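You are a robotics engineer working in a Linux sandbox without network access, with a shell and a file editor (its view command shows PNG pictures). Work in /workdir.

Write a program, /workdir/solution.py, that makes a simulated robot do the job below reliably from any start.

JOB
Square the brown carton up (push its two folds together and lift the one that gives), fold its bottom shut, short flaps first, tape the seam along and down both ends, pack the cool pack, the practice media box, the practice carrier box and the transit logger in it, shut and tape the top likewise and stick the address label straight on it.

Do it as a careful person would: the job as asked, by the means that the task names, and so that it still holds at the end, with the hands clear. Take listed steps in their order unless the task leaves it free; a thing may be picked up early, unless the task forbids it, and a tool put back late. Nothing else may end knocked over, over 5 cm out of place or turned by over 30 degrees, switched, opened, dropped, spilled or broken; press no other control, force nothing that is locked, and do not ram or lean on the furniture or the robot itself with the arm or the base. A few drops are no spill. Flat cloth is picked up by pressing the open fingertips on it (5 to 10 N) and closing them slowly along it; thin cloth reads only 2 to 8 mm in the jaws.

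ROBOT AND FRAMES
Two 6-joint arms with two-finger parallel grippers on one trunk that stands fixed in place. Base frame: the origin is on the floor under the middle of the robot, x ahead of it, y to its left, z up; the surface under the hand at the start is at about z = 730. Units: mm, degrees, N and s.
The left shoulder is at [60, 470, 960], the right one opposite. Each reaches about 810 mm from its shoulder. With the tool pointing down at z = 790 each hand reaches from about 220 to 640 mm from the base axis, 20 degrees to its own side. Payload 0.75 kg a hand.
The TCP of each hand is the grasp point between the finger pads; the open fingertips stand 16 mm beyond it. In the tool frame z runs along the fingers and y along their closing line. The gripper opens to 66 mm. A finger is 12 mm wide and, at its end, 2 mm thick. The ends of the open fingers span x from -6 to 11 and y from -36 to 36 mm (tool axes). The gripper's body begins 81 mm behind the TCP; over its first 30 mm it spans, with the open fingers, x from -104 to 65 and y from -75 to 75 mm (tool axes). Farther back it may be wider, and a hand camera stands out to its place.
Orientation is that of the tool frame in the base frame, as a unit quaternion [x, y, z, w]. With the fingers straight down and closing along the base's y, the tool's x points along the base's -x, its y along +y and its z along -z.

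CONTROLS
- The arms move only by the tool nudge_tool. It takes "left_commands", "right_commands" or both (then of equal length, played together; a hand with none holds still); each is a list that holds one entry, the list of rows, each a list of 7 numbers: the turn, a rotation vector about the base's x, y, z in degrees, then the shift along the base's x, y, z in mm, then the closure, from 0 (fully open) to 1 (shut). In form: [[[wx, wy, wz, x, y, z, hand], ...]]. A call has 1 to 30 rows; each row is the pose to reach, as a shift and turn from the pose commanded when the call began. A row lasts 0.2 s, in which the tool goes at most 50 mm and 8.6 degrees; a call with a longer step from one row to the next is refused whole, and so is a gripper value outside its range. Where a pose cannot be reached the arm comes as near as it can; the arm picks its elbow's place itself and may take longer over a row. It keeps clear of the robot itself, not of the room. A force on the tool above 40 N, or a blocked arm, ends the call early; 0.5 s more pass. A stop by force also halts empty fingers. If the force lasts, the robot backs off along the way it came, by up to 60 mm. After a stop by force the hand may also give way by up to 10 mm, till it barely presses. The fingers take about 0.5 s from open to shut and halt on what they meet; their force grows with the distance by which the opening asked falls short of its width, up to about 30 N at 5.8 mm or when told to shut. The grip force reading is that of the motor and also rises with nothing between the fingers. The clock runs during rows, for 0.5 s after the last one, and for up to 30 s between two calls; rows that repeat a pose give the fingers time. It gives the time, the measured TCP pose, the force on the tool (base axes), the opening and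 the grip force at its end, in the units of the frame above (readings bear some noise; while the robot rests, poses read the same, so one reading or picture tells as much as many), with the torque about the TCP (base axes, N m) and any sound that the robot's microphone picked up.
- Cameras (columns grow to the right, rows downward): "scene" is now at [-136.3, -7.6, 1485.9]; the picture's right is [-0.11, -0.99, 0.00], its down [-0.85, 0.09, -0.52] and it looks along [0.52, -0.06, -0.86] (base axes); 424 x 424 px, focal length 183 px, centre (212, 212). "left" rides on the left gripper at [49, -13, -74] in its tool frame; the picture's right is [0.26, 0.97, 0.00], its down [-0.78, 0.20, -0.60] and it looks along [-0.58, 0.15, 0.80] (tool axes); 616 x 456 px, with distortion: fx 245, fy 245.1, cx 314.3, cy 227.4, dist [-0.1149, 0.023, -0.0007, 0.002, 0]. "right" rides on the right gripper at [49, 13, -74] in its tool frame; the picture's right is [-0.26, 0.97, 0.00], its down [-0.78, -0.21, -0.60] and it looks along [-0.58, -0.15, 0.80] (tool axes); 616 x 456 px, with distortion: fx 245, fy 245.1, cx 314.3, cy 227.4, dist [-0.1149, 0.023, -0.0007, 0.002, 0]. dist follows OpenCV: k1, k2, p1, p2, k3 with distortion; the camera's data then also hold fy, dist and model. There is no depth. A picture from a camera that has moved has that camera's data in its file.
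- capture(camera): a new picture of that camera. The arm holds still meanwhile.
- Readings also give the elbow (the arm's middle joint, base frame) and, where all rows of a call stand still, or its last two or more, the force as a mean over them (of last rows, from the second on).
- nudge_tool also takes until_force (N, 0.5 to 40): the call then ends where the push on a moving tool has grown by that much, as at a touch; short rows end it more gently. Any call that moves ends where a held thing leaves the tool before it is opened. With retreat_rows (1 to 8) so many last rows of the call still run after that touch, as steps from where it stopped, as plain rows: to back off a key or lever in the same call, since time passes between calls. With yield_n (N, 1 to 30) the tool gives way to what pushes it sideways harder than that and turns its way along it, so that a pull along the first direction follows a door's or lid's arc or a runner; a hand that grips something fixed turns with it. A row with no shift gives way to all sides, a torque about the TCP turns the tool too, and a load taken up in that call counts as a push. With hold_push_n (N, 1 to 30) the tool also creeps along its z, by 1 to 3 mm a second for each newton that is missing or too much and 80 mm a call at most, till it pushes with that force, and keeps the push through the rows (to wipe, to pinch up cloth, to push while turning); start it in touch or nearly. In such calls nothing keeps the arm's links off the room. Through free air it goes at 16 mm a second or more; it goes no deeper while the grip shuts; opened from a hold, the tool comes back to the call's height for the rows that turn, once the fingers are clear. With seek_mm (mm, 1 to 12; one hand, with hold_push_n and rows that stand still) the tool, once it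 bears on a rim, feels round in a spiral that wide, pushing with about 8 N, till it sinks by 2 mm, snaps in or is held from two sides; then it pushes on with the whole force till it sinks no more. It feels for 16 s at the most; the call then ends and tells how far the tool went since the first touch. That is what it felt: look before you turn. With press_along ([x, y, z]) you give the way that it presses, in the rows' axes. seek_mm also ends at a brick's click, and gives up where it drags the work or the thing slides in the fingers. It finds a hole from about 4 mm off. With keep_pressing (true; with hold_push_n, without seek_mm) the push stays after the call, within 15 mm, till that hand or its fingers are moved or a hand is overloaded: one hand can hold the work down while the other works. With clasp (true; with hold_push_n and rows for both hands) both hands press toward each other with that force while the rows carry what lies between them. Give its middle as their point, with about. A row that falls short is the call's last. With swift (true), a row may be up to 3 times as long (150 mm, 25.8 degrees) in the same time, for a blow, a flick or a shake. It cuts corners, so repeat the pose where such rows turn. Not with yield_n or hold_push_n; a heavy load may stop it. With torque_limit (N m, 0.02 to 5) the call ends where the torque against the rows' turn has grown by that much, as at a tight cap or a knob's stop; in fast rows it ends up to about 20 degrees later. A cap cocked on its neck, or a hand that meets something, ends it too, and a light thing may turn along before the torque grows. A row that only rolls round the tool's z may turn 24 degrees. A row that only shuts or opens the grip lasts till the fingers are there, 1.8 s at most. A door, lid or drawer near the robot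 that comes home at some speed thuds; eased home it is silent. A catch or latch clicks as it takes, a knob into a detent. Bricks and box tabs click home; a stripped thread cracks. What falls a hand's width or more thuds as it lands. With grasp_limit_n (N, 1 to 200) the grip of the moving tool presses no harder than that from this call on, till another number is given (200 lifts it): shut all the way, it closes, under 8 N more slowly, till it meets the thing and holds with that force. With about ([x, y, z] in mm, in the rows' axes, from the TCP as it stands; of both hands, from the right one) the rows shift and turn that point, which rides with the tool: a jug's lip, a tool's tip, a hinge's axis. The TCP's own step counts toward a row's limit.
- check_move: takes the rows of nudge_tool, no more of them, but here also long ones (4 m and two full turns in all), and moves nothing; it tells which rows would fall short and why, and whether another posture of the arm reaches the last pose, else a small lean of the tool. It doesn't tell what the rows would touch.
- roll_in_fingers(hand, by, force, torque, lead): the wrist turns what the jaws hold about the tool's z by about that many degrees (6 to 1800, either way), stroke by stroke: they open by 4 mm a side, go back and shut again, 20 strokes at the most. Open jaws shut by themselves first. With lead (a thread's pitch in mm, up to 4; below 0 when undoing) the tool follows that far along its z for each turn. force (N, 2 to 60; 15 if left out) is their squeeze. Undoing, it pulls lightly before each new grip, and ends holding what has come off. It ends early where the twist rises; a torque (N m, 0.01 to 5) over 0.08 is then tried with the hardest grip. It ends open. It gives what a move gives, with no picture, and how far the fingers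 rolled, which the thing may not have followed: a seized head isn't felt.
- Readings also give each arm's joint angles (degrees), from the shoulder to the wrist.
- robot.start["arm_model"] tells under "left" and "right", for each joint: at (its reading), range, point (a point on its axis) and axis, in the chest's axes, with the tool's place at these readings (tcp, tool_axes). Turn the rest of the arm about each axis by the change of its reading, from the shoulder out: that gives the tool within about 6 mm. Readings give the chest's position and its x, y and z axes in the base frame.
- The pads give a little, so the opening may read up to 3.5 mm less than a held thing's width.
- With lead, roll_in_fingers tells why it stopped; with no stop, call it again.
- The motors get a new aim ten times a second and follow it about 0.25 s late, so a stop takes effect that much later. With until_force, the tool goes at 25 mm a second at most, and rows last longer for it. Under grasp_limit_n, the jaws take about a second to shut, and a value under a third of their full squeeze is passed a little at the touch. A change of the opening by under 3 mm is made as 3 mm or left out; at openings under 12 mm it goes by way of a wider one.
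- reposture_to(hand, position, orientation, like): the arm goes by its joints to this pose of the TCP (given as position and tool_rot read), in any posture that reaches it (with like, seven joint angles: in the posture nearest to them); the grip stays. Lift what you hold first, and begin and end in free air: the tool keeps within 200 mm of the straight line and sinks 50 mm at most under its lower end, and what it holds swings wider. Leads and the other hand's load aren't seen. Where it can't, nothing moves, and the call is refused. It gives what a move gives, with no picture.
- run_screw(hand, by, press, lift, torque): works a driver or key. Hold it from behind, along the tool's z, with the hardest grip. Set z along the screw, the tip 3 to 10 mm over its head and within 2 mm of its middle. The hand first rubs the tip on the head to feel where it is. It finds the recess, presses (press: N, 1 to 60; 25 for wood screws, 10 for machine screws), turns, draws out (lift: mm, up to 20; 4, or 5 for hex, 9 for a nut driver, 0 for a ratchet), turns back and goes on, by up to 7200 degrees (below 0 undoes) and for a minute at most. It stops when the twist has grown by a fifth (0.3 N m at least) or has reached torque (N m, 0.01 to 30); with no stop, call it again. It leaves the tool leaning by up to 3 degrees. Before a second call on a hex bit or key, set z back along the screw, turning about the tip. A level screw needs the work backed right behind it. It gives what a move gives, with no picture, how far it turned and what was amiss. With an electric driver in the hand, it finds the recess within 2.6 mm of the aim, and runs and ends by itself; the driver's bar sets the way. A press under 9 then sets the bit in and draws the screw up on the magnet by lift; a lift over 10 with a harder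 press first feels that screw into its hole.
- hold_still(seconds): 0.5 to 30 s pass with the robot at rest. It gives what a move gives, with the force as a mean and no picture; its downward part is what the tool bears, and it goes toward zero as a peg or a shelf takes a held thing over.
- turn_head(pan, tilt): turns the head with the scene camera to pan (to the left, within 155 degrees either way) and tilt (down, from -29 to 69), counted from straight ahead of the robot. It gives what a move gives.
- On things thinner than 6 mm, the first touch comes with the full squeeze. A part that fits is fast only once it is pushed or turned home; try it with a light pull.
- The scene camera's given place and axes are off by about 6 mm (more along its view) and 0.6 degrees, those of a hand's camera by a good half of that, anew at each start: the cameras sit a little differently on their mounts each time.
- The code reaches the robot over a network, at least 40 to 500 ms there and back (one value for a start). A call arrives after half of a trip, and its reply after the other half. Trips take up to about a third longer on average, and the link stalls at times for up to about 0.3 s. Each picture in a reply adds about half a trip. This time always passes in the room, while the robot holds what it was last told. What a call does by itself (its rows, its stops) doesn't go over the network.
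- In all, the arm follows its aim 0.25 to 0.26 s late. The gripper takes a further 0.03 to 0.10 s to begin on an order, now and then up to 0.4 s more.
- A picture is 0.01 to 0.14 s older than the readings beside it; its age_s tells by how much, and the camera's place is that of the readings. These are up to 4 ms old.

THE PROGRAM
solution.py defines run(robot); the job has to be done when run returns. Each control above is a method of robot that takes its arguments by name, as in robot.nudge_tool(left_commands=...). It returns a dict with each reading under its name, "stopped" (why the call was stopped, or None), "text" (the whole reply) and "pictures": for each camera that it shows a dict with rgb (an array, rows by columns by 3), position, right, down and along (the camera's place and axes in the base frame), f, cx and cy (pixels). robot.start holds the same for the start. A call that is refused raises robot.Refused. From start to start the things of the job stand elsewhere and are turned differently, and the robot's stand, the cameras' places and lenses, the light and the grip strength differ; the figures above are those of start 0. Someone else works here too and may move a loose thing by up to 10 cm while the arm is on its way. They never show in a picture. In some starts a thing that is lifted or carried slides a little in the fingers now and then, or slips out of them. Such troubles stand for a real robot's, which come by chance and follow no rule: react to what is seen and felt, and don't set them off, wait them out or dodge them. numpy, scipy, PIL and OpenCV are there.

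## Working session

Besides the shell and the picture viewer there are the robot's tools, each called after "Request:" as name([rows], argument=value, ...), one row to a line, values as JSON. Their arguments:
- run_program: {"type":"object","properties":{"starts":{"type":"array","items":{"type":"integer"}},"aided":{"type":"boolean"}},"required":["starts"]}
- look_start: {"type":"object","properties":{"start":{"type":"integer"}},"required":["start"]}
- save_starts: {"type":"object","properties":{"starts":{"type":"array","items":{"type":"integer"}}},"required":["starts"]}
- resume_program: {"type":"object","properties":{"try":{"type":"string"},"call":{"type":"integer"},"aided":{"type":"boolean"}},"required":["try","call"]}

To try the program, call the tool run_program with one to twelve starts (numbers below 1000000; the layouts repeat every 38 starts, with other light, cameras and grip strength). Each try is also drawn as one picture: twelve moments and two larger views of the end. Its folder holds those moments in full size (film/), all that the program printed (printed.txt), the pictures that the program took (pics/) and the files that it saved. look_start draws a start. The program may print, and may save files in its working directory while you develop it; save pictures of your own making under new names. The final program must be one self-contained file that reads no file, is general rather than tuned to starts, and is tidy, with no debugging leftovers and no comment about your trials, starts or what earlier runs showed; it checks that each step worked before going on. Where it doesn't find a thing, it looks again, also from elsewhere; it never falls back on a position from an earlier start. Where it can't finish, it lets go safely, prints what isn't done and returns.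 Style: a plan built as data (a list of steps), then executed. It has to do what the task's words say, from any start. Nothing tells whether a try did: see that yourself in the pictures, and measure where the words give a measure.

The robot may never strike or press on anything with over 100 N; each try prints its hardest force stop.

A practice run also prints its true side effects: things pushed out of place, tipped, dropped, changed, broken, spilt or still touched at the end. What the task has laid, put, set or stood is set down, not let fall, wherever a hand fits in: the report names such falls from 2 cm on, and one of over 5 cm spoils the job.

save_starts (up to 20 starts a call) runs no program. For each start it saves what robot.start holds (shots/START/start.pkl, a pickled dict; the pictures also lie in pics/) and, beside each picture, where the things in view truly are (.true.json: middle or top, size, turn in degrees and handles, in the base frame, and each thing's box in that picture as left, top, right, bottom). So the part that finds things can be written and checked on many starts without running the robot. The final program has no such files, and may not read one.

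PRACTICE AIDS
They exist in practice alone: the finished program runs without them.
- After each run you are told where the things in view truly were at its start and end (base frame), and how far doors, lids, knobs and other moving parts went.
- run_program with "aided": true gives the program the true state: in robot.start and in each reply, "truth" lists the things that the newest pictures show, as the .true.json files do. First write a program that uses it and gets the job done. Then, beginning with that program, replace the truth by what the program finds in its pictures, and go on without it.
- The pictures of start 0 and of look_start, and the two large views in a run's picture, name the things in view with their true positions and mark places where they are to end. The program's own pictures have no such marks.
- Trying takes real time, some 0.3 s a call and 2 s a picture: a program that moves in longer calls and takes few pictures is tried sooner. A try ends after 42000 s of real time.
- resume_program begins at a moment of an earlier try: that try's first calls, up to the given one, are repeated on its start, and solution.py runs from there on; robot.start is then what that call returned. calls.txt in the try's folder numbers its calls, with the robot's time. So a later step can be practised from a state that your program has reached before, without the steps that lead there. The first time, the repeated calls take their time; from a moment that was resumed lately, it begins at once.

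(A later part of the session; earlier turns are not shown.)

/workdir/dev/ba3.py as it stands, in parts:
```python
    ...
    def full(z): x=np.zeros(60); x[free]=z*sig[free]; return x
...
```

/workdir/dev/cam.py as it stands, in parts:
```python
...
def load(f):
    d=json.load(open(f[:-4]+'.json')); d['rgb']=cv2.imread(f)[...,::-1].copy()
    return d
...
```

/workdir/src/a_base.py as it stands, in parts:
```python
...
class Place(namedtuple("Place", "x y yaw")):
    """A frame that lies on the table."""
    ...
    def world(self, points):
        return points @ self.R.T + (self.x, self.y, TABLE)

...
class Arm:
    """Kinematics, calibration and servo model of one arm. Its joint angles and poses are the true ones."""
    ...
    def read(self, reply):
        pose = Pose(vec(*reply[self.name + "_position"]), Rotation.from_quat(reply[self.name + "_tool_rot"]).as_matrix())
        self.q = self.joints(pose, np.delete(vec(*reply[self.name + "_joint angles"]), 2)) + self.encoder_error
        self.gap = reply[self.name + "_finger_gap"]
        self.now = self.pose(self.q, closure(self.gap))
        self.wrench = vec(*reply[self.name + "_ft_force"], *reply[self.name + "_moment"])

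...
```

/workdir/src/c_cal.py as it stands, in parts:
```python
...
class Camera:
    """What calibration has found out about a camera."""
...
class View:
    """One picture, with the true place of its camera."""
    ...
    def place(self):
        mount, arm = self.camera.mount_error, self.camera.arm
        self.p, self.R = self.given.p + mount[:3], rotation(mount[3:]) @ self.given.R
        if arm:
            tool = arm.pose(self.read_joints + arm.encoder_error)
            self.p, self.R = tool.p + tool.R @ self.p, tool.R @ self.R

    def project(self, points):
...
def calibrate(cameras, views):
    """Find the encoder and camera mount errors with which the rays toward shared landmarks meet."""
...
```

```bash
cd /workdir && cat dev/lib.py dev/fake.py dev/lay.py dev/mont.py dev/crop.py tmp/c.py
```

```text
import numpy as np, cv2, pickle, time
from scipy.spatial.transform import Rotation as Rot
np.set_printoptions(precision=1, suppress=True, linewidth=200)
HANDS=('left','right')
SH={'left':np.array([60.,470,960]),'right':np.array([60.,-470,960])}
L1,L2,L3=305.9,300.,199.7
OFF=11.25
LIM=np.array([[-175,175],[-104,70],[2,178],[-175,175],[-105,126],[-175,175.]])
def V(*a): return np.array(a,float)
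X,Y,Z=np.eye(3)
def norm(v): return float(np.linalg.norm(v))
def unit(v): v=np.asarray(v,float); return v/np.linalg.norm(v)
def rot(axis,a): return Rot.from_rotvec(unit(axis)*np.radians(a)).as_matrix()
def cs(a): return np.cos(np.radians(a)),np.sin(np.radians(a))
def Rx(a): c,s=cs(a); return np.array([[1,0,0],[0,c,-s],[0,s,c]])
def Ry(a): c,s=cs(a); return np.array([[c,0,s],[0,1,0],[-s,0,c]])
def Rz(a): c,s=cs(a); return np.array([[c,-s,0],[s,c,0],[0,0,1]])
def rv(R): return np.degrees(Rot.from_matrix(R).as_rotvec())
def vr(v): return Rot.from_rotvec(np.radians(v)).as_matrix()
def frame(z,y=None,x=None):
    z=unit(z)
    if y is not None:
        x=unit(np.cross(y,z)); y=np.cross(z,x)
    else:
        y=unit(np.cross(z,x)); x=np.cross(y,z)
    return np.column_stack([x,y,z])
DOWN=frame((0,0,-1),(0,1,0))
def fk(h,q):
    sg=-1 if h=='left' else 1
    R1=Rz(sg*q[0]); R3=R1@Ry(q[1]+q[2]); R=R3@Rz(sg*q[3])@Ry(q[4])@Rz(sg*q[5])
    return SH[h]+(R1@Ry(q[1]+OFF))[:,2]*L1+R3[:,2]*L2+R[:,2]*L3,R
def ik(h,p,R,near=None):
    sg=-1 if h=='left' else 1
    w=p-R[:,2]*L3-SH[h]
    yaw=np.degrees(np.arctan2(w[1],w[0])); r=np.hypot(w[0],w[1]); d=np.linalg.norm(w)
    el=np.degrees(np.arccos(np.clip((d*d-L1*L1-L2*L2)/(2*L1*L2),-1,1)))
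    a=np.degrees(np.arctan2(r,w[2]))-np.degrees(np.arctan2(L2*np.sin(np.radians(el)),L1+L2*np.cos(np.radians(el))))
    M=(Rz(yaw)@Ry(a+el)).T@R
    out=[]
    for s in (1,-1):
        b=s*np.degrees(np.arccos(np.clip(M[2,2],-1,1)))
        c=np.degrees(np.arctan2(s*M[1,2],s*M[0,2])); e=np.degrees(np.arctan2(s*M[2,1],-s*M[2,0]))
        out.append(np.array([sg*yaw,a-OFF,el+OFF,sg*c,b,sg*e]))
    return out[0] if near is None else min(out,key=lambda q:abs(q-near).sum())
def margin(q): return min((q-LIM[:,0]).min(),(LIM[:,1]-q).min(),q[2]-OFF-8)
OFFS={'left':V(.07,-.1,-.09,1.68,-2.09,-1),'right':V(-1.7,-.21,.28,2.61,.99,-.12)}
def split(R0,R1):
    ax=np.cross(R0[:,2],R1[:,2]); sw=ax/(norm(ax)+1e-12)*np.degrees(np.arctan2(norm(ax),R0[:,2]@R1[:,2]))
    M=(vr(sw)@R0).T@R1; return sw,np.degrees(np.arctan2(M[1,0],M[0,0]))
class Bot:
    def __init__(s,robot):
        s.r=robot; s.log=[]; s.off=dict(OFFS); s.take(robot.start)
        s.cp={h:s.p[h].copy() for h in HANDS}; s.cR={h:s.R[h].copy() for h in HANDS}
        s.g={h:(0. if s.gap[h]>64 else 1. if s.gf[h]>5 else 1-s.gap[h]/66) for h in HANDS}
    def shift(s,h,p,R,sg):
        q=ik(h,p,R,s.q[h]); p0,R0=fk(h,q); p1,R1=fk(h,q+sg*s.off[h])
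        return p+p1-p0,R1@R0.T@R
    def take(s,o):
        s.o=o; s.q={h:np.delete(V(*o[h+'_joint angles']),2) for h in HANDS}; s.p={}; s.R={}; s.raw={}
        for h in HANDS:
            s.raw[h]=V(*o[h+'_position']),Rot.from_quat(o[h+'_tool_rot']).as_matrix()
            s.p[h],s.R[h]=s.shift(h,*s.raw[h],1)
        s.f={h:V(*o[h+'_ft_force']) for h in HANDS}
        s.gap={h:o[h+'_finger_gap'] for h in HANDS}
        s.gf={h:o[h+'_grip_force'] for h in HANDS}
        for k,v in o.items():
            if 'sound' in k or 'heard' in k: print('SOUND',v)
    def show(s,tag='',hands=HANDS):
        for h in ([hands] if isinstance(hands,str) else hands):
            print(f"{tag} t={s.o['clock']:.0f} {h[0]} p={s.p[h]} e={s.p[h]-s.cp[h]} er={rv(s.R[h]@s.cR[h].T)} f={s.f[h]} gap={s.gap[h]} q={s.q[h].round().astype(int)}",(s.o.get('stopped') or '')[:90])
    def go(s,v=40,w=7,hold=0,**kw):
        """left/right: list of (p,R,g) waypoints of equal length."""
        W={h:kw.pop(h) for h in HANDS if h in kw}
        W={h:(x if isinstance(x,list) else [x]) for h,x in W.items()}
        cur={h:(s.cp[h],s.cR[h],s.g[h]) for h in W}
        rows={h:[] for h in W}; qq=dict(s.q)
        for i in range(len(next(iter(W.values())))):
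            tg={h:tuple(c if a is None else a for a,c in zip(tuple(W[h][i])+(None,)*(3-len(W[h][i])),cur[h])) for h in W}
            tw={}
            for h in W:
                sw,t=split(cur[h][1],tg[h][1]); best=None
                for t2 in ([t] if abs(t)<25 and norm(sw)<40 else (t,t-360*np.sign(t))):
                    q=qq[h]; m=99
                    for k in np.linspace(0,1,13)[1:]:
                        q1=ik(h,cur[h][0]+(tg[h][0]-cur[h][0])*k,vr(sw*k)@cur[h][1]@Rz(t2*k),q); m=min(m,margin(q1),70-abs(q1-q).max()); q=q1
                    if best is None or m>best[0]+3 and best[0]<3: best=m,t2,q
                tw[h]=sw,best[1]; qq[h]=best[2]
            n=max(int(np.ceil(max(norm(tg[h][0]-cur[h][0])/v,np.hypot(norm(tw[h][0]),tw[h][1])/w,1e-3))) for h in W)
            for h in W:
                for k in range(1,n+1):
                    rows[h].append((cur[h][0]+(tg[h][0]-cur[h][0])*k/n,vr(tw[h][0]*k/n)@cur[h][1]@Rz(tw[h][1]*k/n),tg[h][2]))
            cur=tg
        for h in W:
            rows[h]+=[rows[h][-1]]*hold
            m=min(margin(ik(h,p,R,s.q[h])) for p,R,g in rows[h])
            if m<1: print('LIMIT',h,m,ik(h,*rows[h][-1][:2],s.q[h]))
        N=len(next(iter(rows.values())))
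        for i in range(0,N,30):
            cmd={}
            for h in W:
                p0,R0=s.shift(h,s.cp[h],s.cR[h],-1); cmd[h+'_commands']=[[]]
                for p,R,g in rows[h][i:i+30]:
                    p,R=s.shift(h,p,R,-1); cmd[h+'_commands'][0].append([*map(float,rv(R@R0.T)),*map(float,p-p0),float(g)])
            s.take(s.r.nudge_tool(**cmd,**kw))
            for h in W: s.cp[h],s.cR[h],s.g[h]=rows[h][i:i+30][-1]
            if not s.o['stopped']:
                for h in W: s.log.append((h,ik(h,*s.shift(h,s.cp[h],s.cR[h],-1),s.q[h]),s.q[h],s.f[h],V(*s.o[h+'_moment']),ik(h,*s.raw[h],s.q[h])))
            if 'short' in s.o['text']: print('TEXT',[l for l in s.o['text'].splitlines() if 'short' in l])
            if s.o['stopped']:
                'changed by as much' in s.o['stopped'] or print('STOP',s.o['stopped'][:90])
                for h in W: s.cp[h],s.cR[h]=s.p[h].copy(),s.R[h].copy()
                return s.o['stopped']
    def settle(s,hands=HANDS,tol=1.5,n=3,axes=None):
        hands=[hands] if isinstance(hands,str) else hands
        for i in range(n):
            W={}
            for h in hands:
                e=s.cp[h]-s.p[h]; r=rv(s.cR[h]@s.R[h].T)
                if axes is not None: e=e*axes
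                if norm(e)>tol or norm(r)>tol*.6: W[h]=(s.cp[h]+e*.9,vr(r*.9)@s.cR[h])
            if not W: break
            keep=dict(s.cp),dict(s.cR); s.go(**W); s.cp,s.cR=keep
    def glide(s,h,p,R,like,v=20,w=5,g=None):
        q0=ik(h,s.cp[h],s.cR[h],s.q[h]); q1=ik(h,p,R,like); P=[fk(h,q0+(q1-q0)*k) for k in np.linspace(0,1,201)]
        d=np.cumsum([0]+[max(norm(a[0]-c[0])/v,norm(rv(a[1]@c[1].T))/w,abs(q1-q0).max()/200/9) for a,c in zip(P,P[1:])])
        ks=np.interp(np.linspace(0,d[-1],int(d[-1])+2),d,np.linspace(0,1,201))[1:]; g=s.g[h] if g is None else g; qc=q0
        for i in range(0,len(ks),30):
            p0,R0=fk(h,qc-s.off[h]); rows=[]
            for k in ks[i:i+30]:
                qc=q0+(q1-q0)*k; a,B=fk(h,qc-s.off[h]); rows.append([*map(float,rv(B@R0.T)),*map(float,a-p0),float(g)])
            s.take(s.r.nudge_tool(**{h+'_commands':[rows]}))
            if s.o['stopped'] or 'short' in s.o['text']: print('GLIDE',s.o['stopped'],s.q[h],qc); s.cp[h],s.cR[h]=s.p[h],s.R[h]; return 'stop'
        s.cp[h],s.cR[h],s.g[h]=p,R,g
    def jump(s,h,p,R,like=None):
        q=ik(h,p,R,like)-s.off[h]; pp,RR=fk(h,q)
        s.take(s.r.reposture_to(hand=h,position=list(pp),orientation=list(Rot.from_matrix(RR).as_quat()),like=list(np.insert(q,2,0))))
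        s.cp[h],s.cR[h]=p,R
    def cap(s,cam='scene'):
        o=s.r.capture(camera=cam); s.truth={t['name']:t for t in o.get('truth',[])}
        pickle.dump((cam,o['pictures'][cam],s.truth,s.q),open('log.pkl','ab')); return o['pictures'][cam]
    def box(s,tag='',cam='scene'):
        s.cap(cam); T=s.truth; c=T.get('brown carton')
        print(tag,'BOX',c and (c['centre'],c['yaw'],c['tilt']),' '.join(''.join(w[0] for w in n.split()[2:])+'=%d'%t['now'] for n,t in sorted(T.items(),key=lambda a:a[0].split()[::-1]) if 'now' in t and (t['now']>1 or t['now']<-1)))
CAMP={'left':V(49,-13,-74),'right':V(49,13,-74)}
CAMA={'left':V(-.58,.15,.80),'right':V(-.58,-.15,.80)}
CAMR={'left':V(.26,.97,0),'right':V(-.26,.97,0)}
def aim(h,eye,target,right):
    Rc=frame(V(*target)-V(*eye),x=right); Rt=frame(CAMA[h],x=CAMR[h]); R=Rc@Rt.T
    return V(*eye)-R@CAMP[h],R
def tip(p,R,g=None): return (V(*p)-R[:,2]*16,R,g)
def jac(h,q):
    p,R=fk(h,q); J=[]
    for d in np.eye(6)*.01:
        a,B=fk(h,q+d); J.append(np.r_[(a-p)/1000,np.radians(rv(B@R.T))]/np.radians(.01))
    return np.array(J).T
KP=V(70,170,190,65,90,30)
def give(h,p,R,F,near=None):
    q=ik(h,p,R,near); return fk(h,q+np.degrees(jac(h,q)[:3].T@F/KP))
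def push(h,p,R,F=(0,0,0),g=None): return (*give(h,V(*p)-R[:,2]*16,R,V(*F)),g)
def tz(b,h): return b.p[h]+b.R[h][:,2]*16
def ang(b,tag='',full=False):
    b.cap(); T=b.truth; c=T.get('brown carton',{})
    a=[180-T[k]['now'] if 'back' in k else T[k]['now'] for k in ('brown carton back wall','brown carton left wall','brown carton right wall') if k in T]
    fl=' '.join(''.join(w[0] for w in n.split()[2:4])+'=%d'%t['now'] for n,t in sorted(T.items(),key=lambda a:a[0].split()[::-1]) if 'flap' in n and abs(t['now'])>1.5)
    print(tag,a and round(a[0],1),fl,*[c.get(k,'') for k in ('centre','yaw','tilt')],*([tz(b,'left'),tz(b,'right'),b.f['left'].round(),b.f['right'].round()] if full else []),(b.o['stopped'] or '')[:40])
    return a[0] if a else None
def where(b):
    b.cap(); t=b.truth['brown carton inside']; Q=Rz(t['yaw']+90); return V(*t['top'][:2],0)+Q@V(45,0,0),Q
def touch(b,h,d=25): b.go(**{h:(b.cp[h]-Z*d,)},until_force=5,v=3); return tz(b,h)[2]
def pose(b,cams=('scene',)):
    T={}
    for c in cams: b.cap(c); T.update(b.truth)
    th=[180-t['now'] if 'back' in n else t['now'] for n,t in T.items() if n.endswith('wall')]; th=th[0] if th else 90
    c_,s=cs(th); M={'front':V(0,75*c_,-75*s-1.75),'back':V(0,-75*c_,75*s+1.75),'left':V(0,110+1.75*s,1.75*c_),'right':V(0,-110-1.75*s,-1.75*c_)}
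    A=[];B=[]
    for n,t in T.items():
        w=n.split()
        if n=='brown carton': A.append(M['front']); B.append(t['centre'])
        elif w[-1]=='wall': A.append(M[w[2]]); B.append(t['centre'])
        elif w[-1]=='flap': A.append(M[w[2]]+X*(1 if w[3]=='top' else -1)*(50.75 if w[2] in('front','back') else 47)); B.append(t['pivot'])
    A=np.array(A);B=np.array(B,float); R=Rot.align_vectors(B-B.mean(0),A-A.mean(0))[0].as_matrix()
    O=B.mean(0)-R@A.mean(0); yaw=np.degrees(np.arctan2(-R[0,1],R[1,1]))
    fl=' '.join(''.join(w[0] for w in n.split()[2:4])+'=%d'%t['now'] for n,t in sorted(T.items(),key=lambda a:a[0].split()[::-1]) if 'flap' in n and abs(t['now'])>1.5)
    b.desc=f"O={O} yaw={yaw:.1f} u={R[:,0]*57.3} roll={R[2,1]*57.3:.0f} th={th:.1f} {fl}"
    return O,Rz(yaw),th
def rep(b,tag,full=False):
    r=pose(b); print(tag,b.desc,*([tz(b,'left'),tz(b,'right'),b.f['left'].round(),b.f['right'].round()] if full else []),(b.o['stopped'] or '')[:40])
    if b.o['stopped'] and 'left the tool' not in b.o['stopped'] and 'changed by' not in b.o['stopped']: raise SystemExit
    return r
class Fake:
    class Refused(Exception): pass
    def __init__(s,ql=(35,5,95,0,81,35),qr=(62,31,44,0,105,62)):
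        s.q={'left':V(*ql),'right':V(*qr)}; s.aim={h:fk(h,s.q[h]) for h in HANDS}; s.g={h:0 for h in HANDS}; s.start=s.obs(); s.n=0; s.t=0
    def obs(s):
        o=dict(clock=0,stopped=None,text='',truth=[],pictures=dict(scene=0,left=0,right=0))
        for h in HANDS:
            p,R=fk(h,s.q[h]); o.update({h+'_position':p,h+'_tool_rot':Rot.from_matrix(R).as_quat(),h+'_ft_force':(0,0,0),h+'_moment':(0,0,0),h+'_finger_gap':66*(1-s.g[h]),h+'_grip_force':0,h+'_joint angles':np.insert(s.q[h],2,0)})
        return o
    def capture(s,camera): return s.obs()
    def nudge_tool(s,**kw):
        import inspect
        line=[f'{f.function}:{f.lineno}' for f in inspect.stack()[1:5] if f.function not in('go','settle','glide','<module>')][0]
        for h in HANDS:
            if h+'_commands' not in kw: continue
            p0,R0=s.aim[h]; m=99; d=0; s5=99
            for r in kw[h+'_commands'][0]:
                s.aim[h]=p0+V(*r[3:6]),vr(r[:3])@R0; q=ik(h,*s.aim[h],s.q[h]); d=max(d,abs(q-s.q[h]).max()); s.q[h]=q; s.g[h]=r[6]; s5=min(s5,abs(q[4]))
                if margin(q)<m: m=margin(q); qm=q
            if m<8 or d>20 or s5<12 or VERB: print('  WARN' if m<8 or d>20 or s5<12 else '      ',line,h,'margin %.0f step %.0f q5 %.0f'%(m,d,s5),qm.round().astype(int),'->',q.round().astype(int))
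        return s.obs()
VERB=False
from lib import *
import json,glob
def layout(s):
    T={}
    for f in sorted(glob.glob(f'/workdir/shots/{s}/pics/*.true.json')):
        for t in json.load(open(f))['things']: T.setdefault(t['name'],t)
    return T
def rect(c,sz,yaw): return np.array([V(*c[:2])+(Rz(yaw)@V(a*sz[0]/2,b*sz[1]/2,0))[:2] for a,b in((1,1),(1,-1),(-1,-1),(-1,1))])
ITEMS=['cool pack','practice media box','practice carrier box','transit logger']
def carton(T):
    t=T['brown carton inside']; Q=Rz(t['yaw']+90); return V(*t['top'][:2],0)+Q@V(45,0,0),Q,t['yaw']+90
if __name__=='__main__':
    ims=[]
    for s in range(20):
        T=layout(s); c,Q,yaw=carton(T); im=np.full((250,560,3),255,np.uint8)
        px=lambda P:np.int32(np.c_[(640-P[:,1])*.4,(750-P[:,0])*.4])
        cv2.polylines(im,[px(rect(c+Q@V(0,-75,0),(250,370),yaw))],True,(30,80,140),2)
        d=[]
        for n in ITEMS:
            if n not in T: continue
            t=T[n]; P=rect(t['centre'],t['size'],t['yaw']); cv2.polylines(im,[px(P)],True,(200,0,0),1)
            P=np.vstack([np.linspace(P[i],P[i-1],30) for i in range(4)]); L=(P-c[:2])@Q[:2,:2]; m=abs(L[:,0])<50
            if m.any(): d.append((round(L[m,1].min()-110),n.split()[-2]))
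        g=T.get('blue tape gun')
        if g:
            o=V(*g['handles'][0]); G=Rz(g['yaw'])
            cv2.polylines(im,[px(rect(o,(122,20),g['yaw'])),px(rect(o+G@V(205,-20,0),(75,50),g['yaw'])),px(np.array([(o+G@V(122+53*cs(a)[0],27+53*cs(a)[1],0))[:2] for a in range(0,360,20)]))],True,(0,0,200),1)
        l=T.get('address label')
        if l: cv2.polylines(im,[px(rect(l['centre'],l['size'],l['yaw'])),px(rect(V(*l['centre'])+Rz(l['yaw']+90)@X*26,(118,120),l['yaw']))],True,(0,150,0),1)
        cv2.polylines(im,[px(rect((355,-100),(157,227),14))],True,(0,0,0),1)
        for y in (470,-470): cv2.circle(im,tuple(map(int,px(V(180,y)[None])[0])),3,(0,0,0),-1)
        cv2.putText(im,str(s),(3,15),0,.5,(0,0,0),1); ims.append(im)
        if g and l: print(s,(abs(Rz(l['yaw']).T@(o+G@X*46-V(*l['centre'])-Rz(l['yaw']+90)@X*26))-59)[:2],end='; ')
    cv2.imwrite('/workdir/tmp/lay.png',np.vstack([np.hstack([i[20:,30:540] for i in ims[k:k+4]]) for k in range(0,20,4)]))
import sys,cv2,numpy as np
# usage: mont.py out cols scale rot files...
out,cols,sc,rot=sys.argv[1],int(sys.argv[2]),float(sys.argv[3]),int(sys.argv[4])
ims=[]
for f in sys.argv[5:]:
    im=cv2.imread(f)
    if rot and ('_left' in f or '_right' in f): im=im[::-1,::-1]
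    im=cv2.resize(im,None,fx=sc,fy=sc,interpolation=cv2.INTER_CUBIC if sc>1 else cv2.INTER_AREA).copy()
    cv2.putText(im,f.split('/')[-1][:-4],(3,14),0,.45,(0,0,255),1); ims.append(im)
H=max(i.shape[0] for i in ims);W=max(i.shape[1] for i in ims)
ims=[cv2.copyMakeBorder(i,0,H-i.shape[0],0,W-i.shape[1],0) for i in ims]
while len(ims)%cols: ims.append(ims[0]*0)
cv2.imwrite(out,np.vstack([np.hstack(ims[i:i+cols]) for i in range(0,len(ims),cols)]))
import cv2,glob,sys,numpy as np
pat,x0,x1,y0,y1,sc,cols=sys.argv[1],*map(int,sys.argv[2:6]),float(sys.argv[6]),int(sys.argv[7])
f=sorted(glob.glob(pat))
if len(sys.argv)>8: f=eval('f['+sys.argv[8]+']')
ims=[]
for x in f:
    im=cv2.resize(cv2.imread(x)[y0:y1,x0:x1],None,fx=sc,fy=sc,interpolation=cv2.INTER_CUBIC)
    if 'scene' not in x: im=im[::-1,::-1].copy()
    cv2.putText(im,x.split('/')[-1][:3],(2,12),0,.45,(0,0,255),1); ims.append(im)
while len(ims)%cols: ims.append(ims[0]*0)
cv2.imwrite('/workdir/tmp/m.png',np.vstack([np.hstack(ims[i:i+cols]) for i in range(0,len(ims),cols)]))
import pickle,time,sys
for f in ('a_base','c_cal'): exec(open(f'src/{f}.py').read())
np.set_printoptions(precision=2,suppress=True,linewidth=200)
WORK={'left':[tip_at(vec(365,30,z),rot_x(-t)@rot_z(90)@DOWN) for z,t in((740,20),(905,22),(905,55),(850,76))]+[tip_at(vec(450,300,740),DOWN)],
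 'right':[tip_at(vec(365,y,z),rot_x(t)@rot_z(-90)@DOWN) for y,z,t in((-250,740,0),(-120,905,22),(-120,905,55),(-160,850,76))]+[tip_at(vec(400,-420,745),DOWN),tip_at(vec(375,-100,1090),frame(X,Z))]}
def solve(log,idx):
    arms={h:Arm(h) for h in('left','right')}; cams={h:Camera(h,arms.get(h)) for h in('left','right','scene')}; views=[]
    for e in [log[i] for i in idx]:
        h=e['h']
        if h in arms: arms[h].q=arms[h].joints(Pose(e['p'][h],e['R'][h]),e['q'][h])
        views.append(View(cams[h],e['pic']))
    t=time.process_time(); r=calibrate(list(cams.values()),views)
    tips=np.array([a.pose(a.joints(w)+a.encoder_error).tip for h,a in arms.items() for w in WORK[h]])
    return tips,r,time.process_time()-t,arms,cams
if __name__=='__main__':
  for run in ('3','41'):
    log=[e for e in pickle.load(open(f'runs/005_start{run}/cal.pkl','rb')) if e['tag'] in('s','cal')]
    ref,r,t,arms,cams=solve(log,range(33)); print(run,r,t,*[a.encoder_error for a in arms.values()],*[c.mount_error for c in cams.values()])
    rng=np.random.default_rng(0)
    for n in (5,5,5,7,7,7):
        idx=[0,*(1+rng.permutation(16)[:n]),*(17+rng.permutation(16)[:n])]; tips,r,t,_,cams=solve(log,idx); print(n,round(r,2),round(t,1),np.linalg.norm(tips-ref,axis=1).round(1),cams['scene'].mount_error)
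```

```bash
cd /workdir && ls runs/082_start0/pics | head -60; python3 - <<'E'
import pickle,cv2,numpy as np
rows=[]
for s in (0,5,7,14):
    servo,pics,truth=pickle.load(open(f'runs/082_start{s}/data.pkl','rb'))
    if s==0: print([(p[0],p[1]) for p in pics]); print(truth)
    ims=[]
    for i in (15,14,16):
        im=np.asarray(pics[i][2]['rgb'],np.uint8)[:,:,::-1]
        ims.append(cv2.copyMakeBorder(im,0,456-im.shape[0],0,0,0))
    rows.append(np.hstack(ims))
cv2.imwrite('tmp/m.png',np.vstack(rows))
E
```

```text
000_left.json
000_left.png
000_right.json
000_right.png
000_scene.json
000_scene.png
002_left.json
002_left.png
003_right.json
003_right.png
006_left.json
006_left.png
007_right.json
007_right.png
009_left.json
009_left.png
010_right.json
010_right.png
013_left.json
013_left.png
014_right.json
014_right.png
016_left.json
016_left.png
017_right.json
017_right.png
020_left.json
020_left.png
021_right.json
021_right.png
025_scene.json
025_scene.png
026_left.json
026_left.png
027_right.json
027_right.png
033_left.json
033_left.png
034_right.json
034_right.png
044_left.json
044_left.png
045_right.json
045_right.png
[('cal', 'left'), ('cal', 'right'), ('cal', 'left'), ('cal', 'right'), ('cal', 'left'), ('cal', 'right'), ('cal', 'left'), ('cal', 'right'), ('cal', 'left'), ('cal', 'right'), ('cal', 'left'), ('cal', 'right'), ('cal', 'left'), ('cal', 'right'), ('cal', 'scene'), ('cal', 'left'), ('cal', 'right'), ('practice media box', 'left'), ('practice media box', 'right'), ('practice carrier box', 'left'), ('practice carrier box', 'right')]
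{'cool pack': {'name': 'cool pack', 'centre': [496.0, 266.0, 742.0], 'size': [100.0, 54.0, 24.0], 'yaw': -81.0, 'tilt': 0, 'foot_top_z': [730.0, 754.0]}, 'brown carton inside': {'name': 'brown carton inside', 'top': [454.0, 56.0, 808.0], 'size': [208.0, 138.0], 'yaw': -122.0}, 'practice media box': {'name': 'practice media box', 'centre': [362.0, 320.0, 749.0], 'size': [90.0, 54.0, 38.0], 'yaw': 135.0, 'tilt': 0, 'foot_top_z': [730.0, 768.0]}, 'practice carrier box': {'name': 'practice carrier box', 'centre': [357.0, 445.0, 743.0], 'size': [100.0, 40.0, 26.0], 'yaw': -161.0, 'tilt': 0, 'foot_top_z': [730.0, 756.0]}, 'transit logger': {'name': 'transit logger', 'centre': [515.0, 377.0, 739.0], 'size': [68.0, 40.0, 18.0], 'yaw': 26.0, 'tilt': 0, 'foot_top_z': [730.0, 748.0]}, 'address label': {'name': 'address label', 'centre': [343.0, -519.0, 806.0], 'size': [76.0, 114.0, 0.0], 'yaw': -62.0, 'tilt': 0, 'foot_top_z': [805.0, 806.0]}, 'brown carton left bottom flap': {'name': 'brown carton left bottom flap', 'centre': [439.0, 107.0, 738.0], 'handles': [[401.0, 103.0, 739.0]], 'moves': 'turns', 'axis': [-0.54, -0.84, 0.03], 'pivot': [471.0, 86.0, 738.0], 'now': 0.0, 'shut_open': [90.0, 0.0]}, 'brown carton back bottom flap': {'name': 'brown carton back bottom flap', 'centre': [337.0, -47.0, 741.0], 'handles': [[292.0, -61.0, 741.0]], 'moves': 'turns', 'axis': [-0.54, -0.84, 0.0], 'pivot': [369.0, -68.0, 741.0], 'now': 0.0, 'shut_open': [90.0, 0.0]}, 'brown carton front bottom flap': {'name': 'brown carton front bottom flap', 'centre': [417.0, 79.0, 732.0], 'handles': [[411.0, 125.0, 732.0]], 'moves': 'turns', 'axis': [0.54, 0.84, 0.0], 'pivot': [449.0, 59.0, 732.0], 'now': 0.0, 'shut_open': [90.0, 0.0]}, 'brown carton back wall': {'name': 'brown carton back wall', 'centre':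 [412.0, -95.0, 741.0], 'moves': 'turns', 'axis': [-0.84, 0.54, 0.0], 'pivot': [353.0, -188.0, 739.0], 'now': 178.0, 'shut_open': [90.0, 0.0]}, 'brown carton left wall': {'name': 'brown carton left wall', 'centre': [511.0, 61.0, 738.0], 'moves': 'turns', 'axis': [-0.84, 0.54, 0.0], 'pivot': [471.0, -2.0, 739.0], 'now': 2.0, 'shut_open': [90.0, 0.0]}, 'brown carton back top flap': {'name': 'brown carton back top flap', 'centre': [487.0, -142.0, 741.0], 'handles': [[512.0, -158.0, 741.0]], 'moves': 'turns', 'axis': [0.54, 0.84, 0.0], 'pivot': [454.0, -122.0, 741.0], 'now': 0.0, 'shut_open': [90.0, 0.0]}, 'brown carton left top flap': {'name': 'brown carton left top flap', 'centre': [583.0, 16.0, 738.0], 'handles': [[608.0, 0.0, 738.0]], 'moves': 'turns', 'axis': [0.54, 0.84, -0.03], 'pivot': [550.0, 36.0, 738.0], 'now': 0.0, 'shut_open': [90.0, 0.0]}, 'brown carton front top flap': {'name': 'brown carton front top flap', 'centre': [567.0, -16.0, 732.0], 'handles': [[592.0, -32.0, 732.0]], 'moves': 'turns', 'axis': [-0.54, -0.84, 0.0], 'pivot': [535.0, 5.0, 732.0], 'now': 0.0, 'shut_open': [90.0, 0.0]}, 'blue tape gun': {'name': 'blue tape gun', 'centre': [487.0, -341.0, 759.0], 'size': [307.0, 125.0, 58.0], 'yaw': 5.0, 'tilt': 0, 'foot_top_z': [730.0, 788.0], 'handles': [[395.0, -366.0, 759.0]]}, 'label feeder': {'name': 'label feeder', 'centre': [366.0, -507.0, 767.0], 'size': [120.0, 118.0, 75.0], 'yaw': -62.0, 'tilt': 0, 'foot_top_z': [730.0, 805.0]}, 'brown carton right top flap': {'name': 'brown carton right top flap', 'centre': [465.0, -170.0, 734.0], 'handles': [[490.0, -186.0, 734.0]], 'moves': 'turns', 'axis': [-0.54, -0.84, 0.03], 'pivot': [432.0, -150.0, 734.0], 'now': -0.0, 'shut_open': [90.0, 0.0]}, 'brown carton right wall': {'name': 'brown carton right wall',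 'centre': [393.0, -125.0, 734.0], 'moves': 'turns', 'axis': [-0.84, 0.54, 0.0], 'pivot': [433.0, -61.0, 733.0], 'now': 2.0, 'shut_open': [90.0, 0.0]}, 'brown carton': {'name': 'brown carton', 'centre': [492.0, 32.0, 732.0], 'size': [220.0, 101.0, 4.0], 'yaw': -122.0, 'tilt': 0, 'foot_top_z': [730.0, 733.0]}, 'carton leaflet': {'name': 'carton leaflet', 'centre': [777.0, 63.0, 863.0], 'size': [420.0, 193.0, 265.0], 'yaw': -96.0, 'tilt': 0, 'foot_top_z': [730.0, 995.0]}, 'brown carton right bottom flap': {'name': 'brown carton right bottom flap', 'centre': [321.0, -79.0, 734.0], 'handles': [[309.0, -43.0, 734.0]], 'moves': 'turns', 'axis': [0.54, 0.84, -0.03], 'pivot': [353.0, -99.0, 734.0], 'now': -0.0, 'shut_open': [90.0, 0.0]}}
```

View /workdir/tmp/m.png

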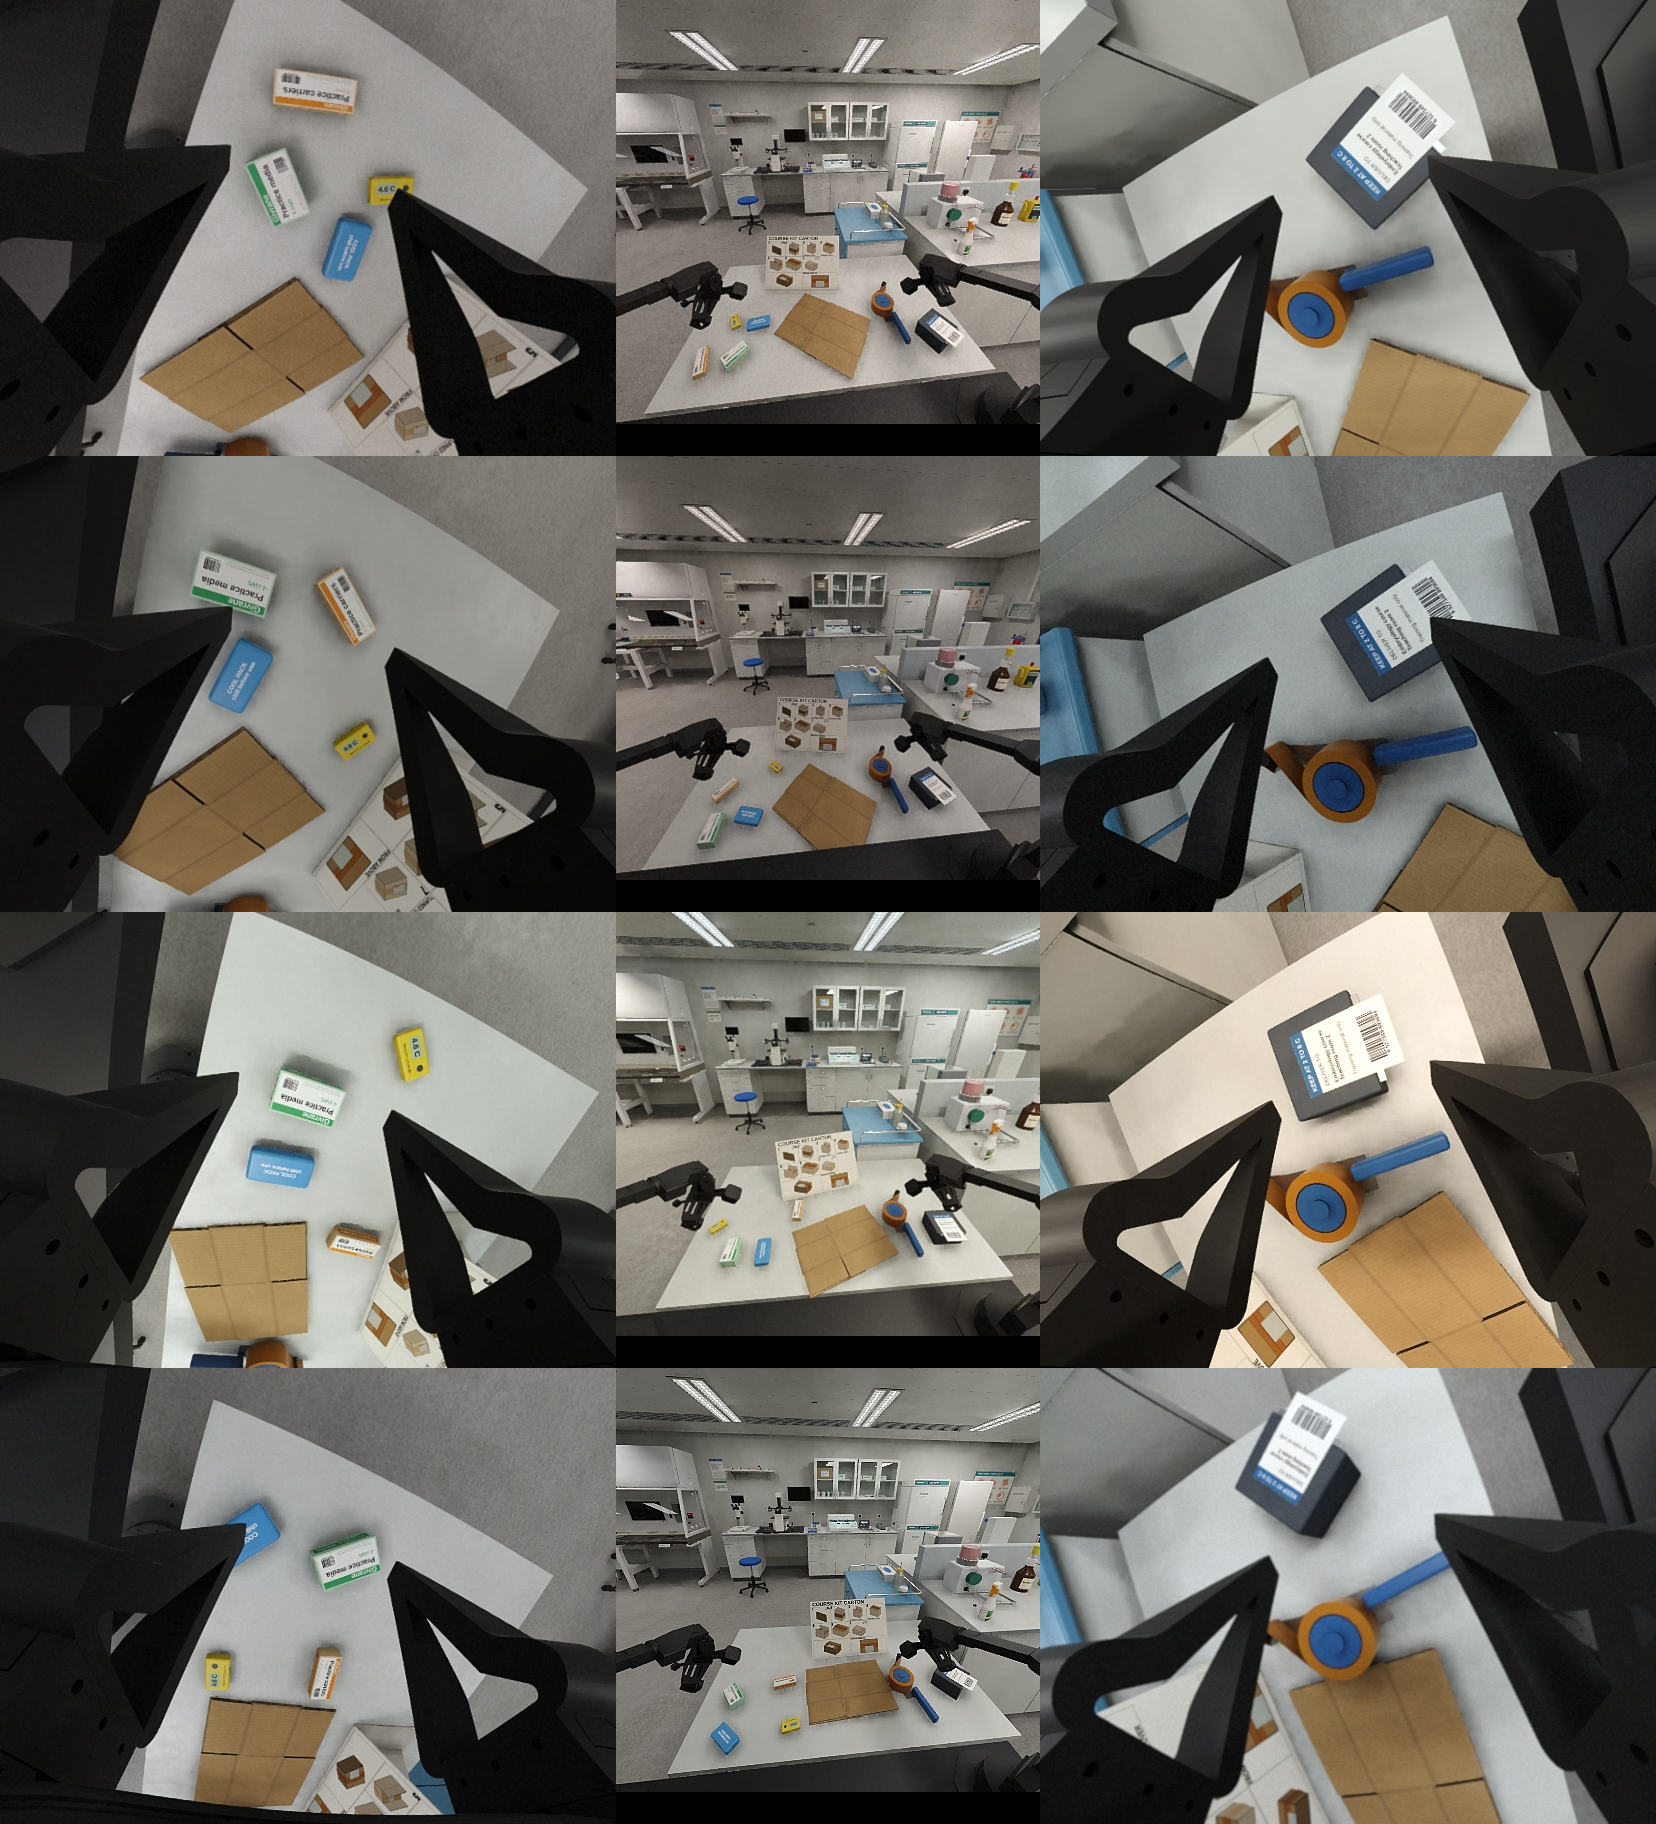

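View /workdir/tmp/lay.png

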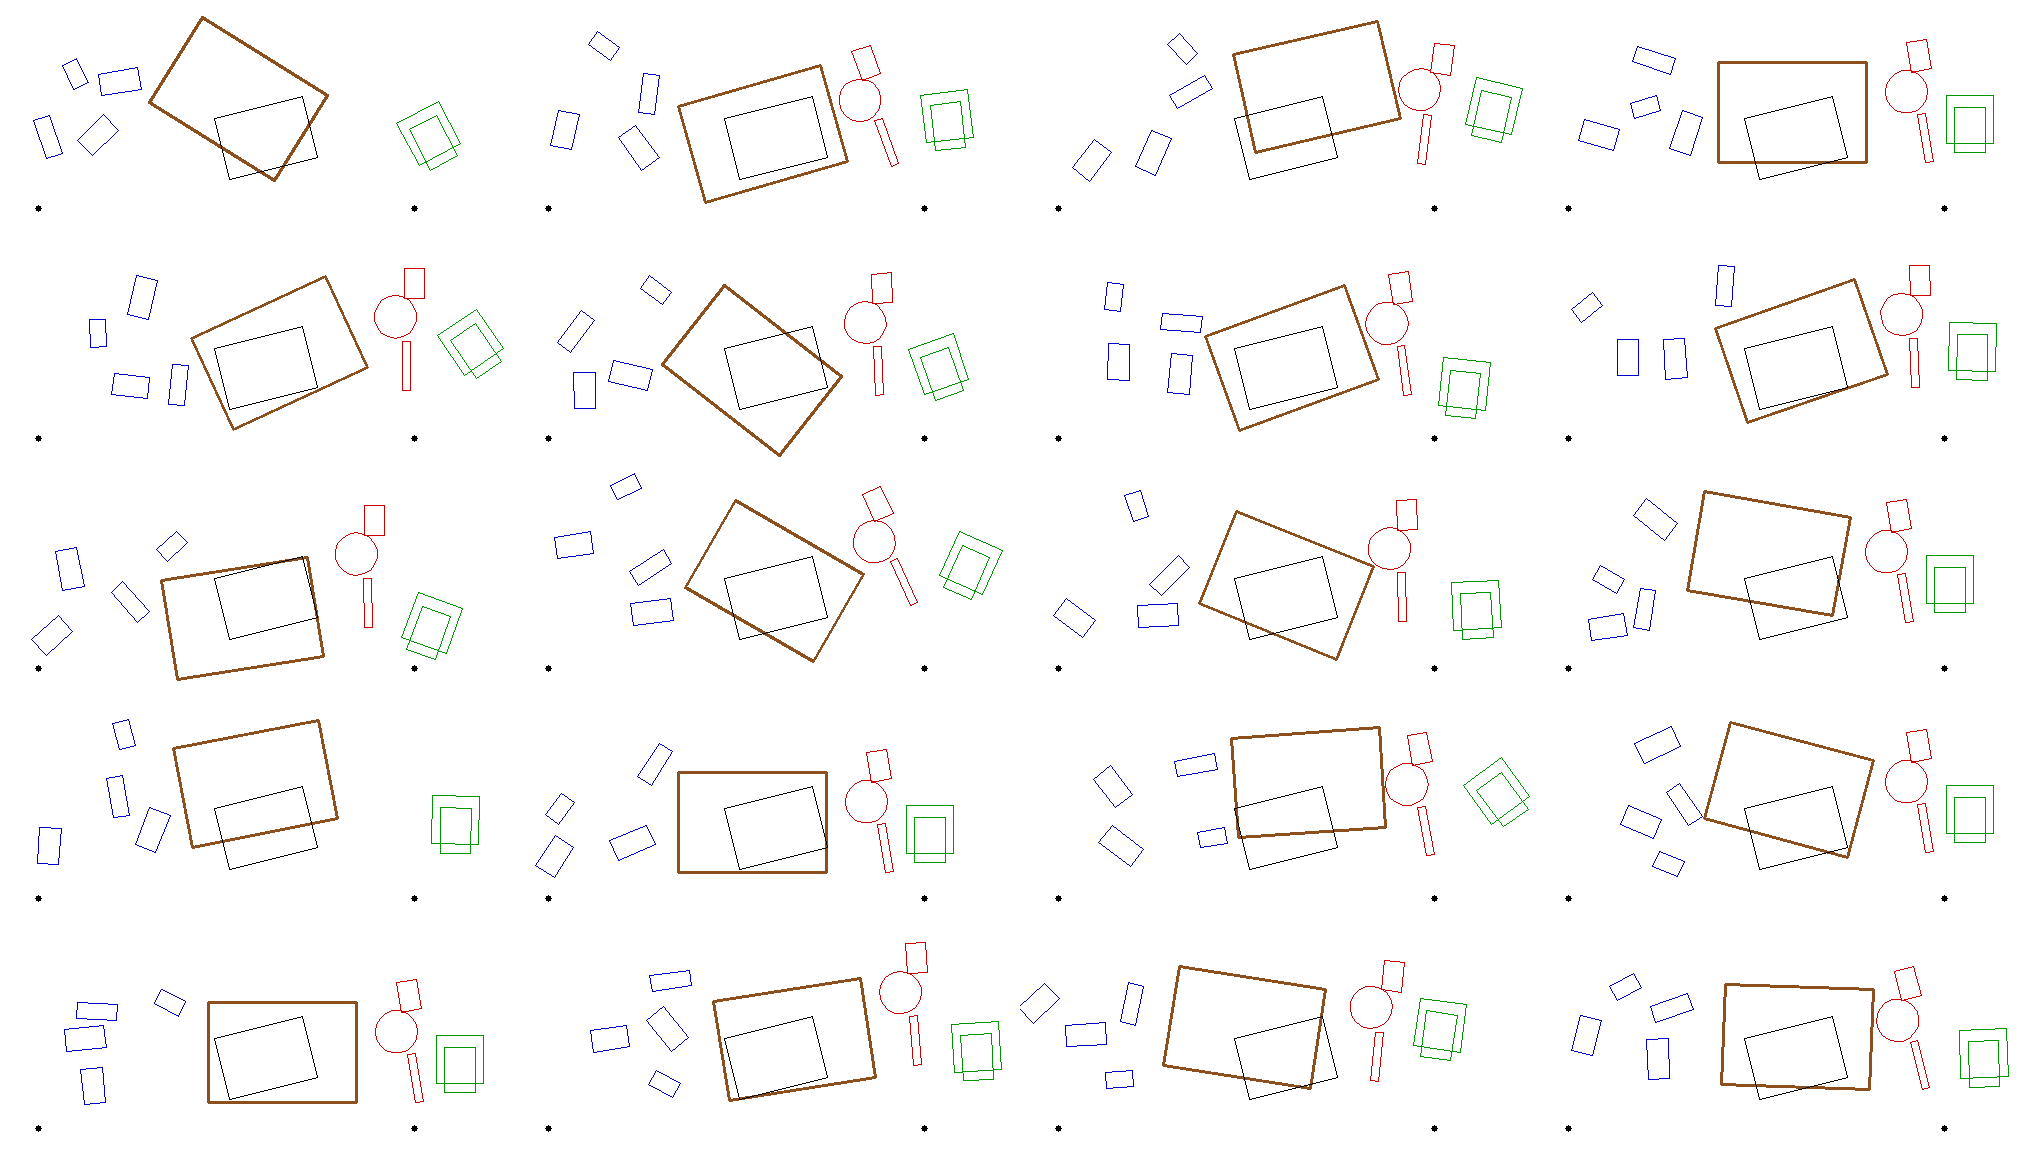

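```bash
cd /workdir && cat > tmp/v0.py <<'E'
import pickle,time,sys
for f in ('a_base','c_cal'): exec(open(f'src/{f}.py').read())
np.set_printoptions(precision=2,suppress=True,linewidth=200)
out={}
for s in (0,5,7,14):
    servo,pics,truth=pickle.load(open(f'runs/082_start{s}/data.pkl','rb'))
    arms={h:Arm(h) for h in('left','right')}; cams={h:Camera(h,arms.get(h)) for h in('left','right','scene')}; views=[]
    for tag,h,pic,q,gap in pics:
        if h in arms: arms[h].q=q; arms[h].gap=gap
        views.append(View(cams[h],pic))
    calibrate(list(cams.values()),views[:17])
    out[s]={h:(c.mount_error,c.arm and c.arm.encoder_error) for h,c in cams.items()}
pickle.dump(out,open('tmp/cal082.pkl','wb'))
E
python3 tmp/v0.py
cat > tmp/v1.py <<'E'
import pickle,time,sys,glob
for f in sorted(glob.glob('src/[a-e]_*.py')): exec(open(f).read())
np.set_printoptions(precision=2,suppress=True,linewidth=200)
def load(s):
    servo,pics,truth=pickle.load(open(f'runs/082_start{s}/data.pkl','rb')); cal=pickle.load(open('tmp/cal082.pkl','rb'))[s]
    arms={h:Arm(h) for h in('left','right')}; cams={h:Camera(h,arms.get(h)) for h in('left','right','scene')}; views=[]
    for tag,h,pic,q,gap in pics:
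        if h in arms: arms[h].q=q; arms[h].gap=gap
        views.append(View(cams[h],pic))
    for h,c in cams.items():
        c.mount_error=cal[h][0]
        if c.arm: c.arm.encoder_error=cal[h][1]
    for v in views: v.place()
    return views,truth
def rect(view,place,z,xr,yr,k=2):
    xs=np.arange(xr[0],xr[1],1/k); ys=np.arange(yr[1],yr[0],-1/k); g=np.stack(np.meshgrid(xs,ys),-1).reshape(-1,2)
    px=view.project(place.world(np.c_[g,np.full(len(g),z)])).reshape(len(ys),len(xs),2).astype(np.float32)
    im=cv2.remap(view.rgb[:,:,::-1].copy(),px,None,cv2.INTER_CUBIC)
    for x in range(xr[0],xr[1],10): cv2.line(im,(int((x-xr[0])*k),0),(int((x-xr[0])*k),10 if x%50==0 else 4),(0,0,255),1)
    for y in range(yr[0],yr[1],10): cv2.line(im,(0,int((yr[1]-y)*k)),(10 if y%50==0 else 4,int((yr[1]-y)*k)),(0,0,255),1)
    return im
if __name__=='__main__':
    rows=[]
    for s in (0,5,14):
        V,T=load(s); P=lambda n:Place(*T[n]['centre'][:2],T[n]['yaw'])
        g=T['blue tape gun']
        rows.append(np.hstack([rect(V[17],P('practice media box'),38,(-70,70),(-70,90)),rect(V[19],P('practice carrier box'),26,(-70,70),(-70,90)),rect(V[15],P('transit logger'),18,(-50,50),(-70,90)),rect(V[15],P('cool pack'),24,(-70,70),(-70,90)),
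          rect(V[20],P('address label'),76,(-70,70),(-70,90)),rect(V[16],Place(*g['handles'][0][:2],g['yaw']),50,(-80,220),(-70,90))]))
    cv2.imwrite('tmp/m.png',np.vstack(rows))
E
python3 tmp/v1.py
```

```text
(no output)
```

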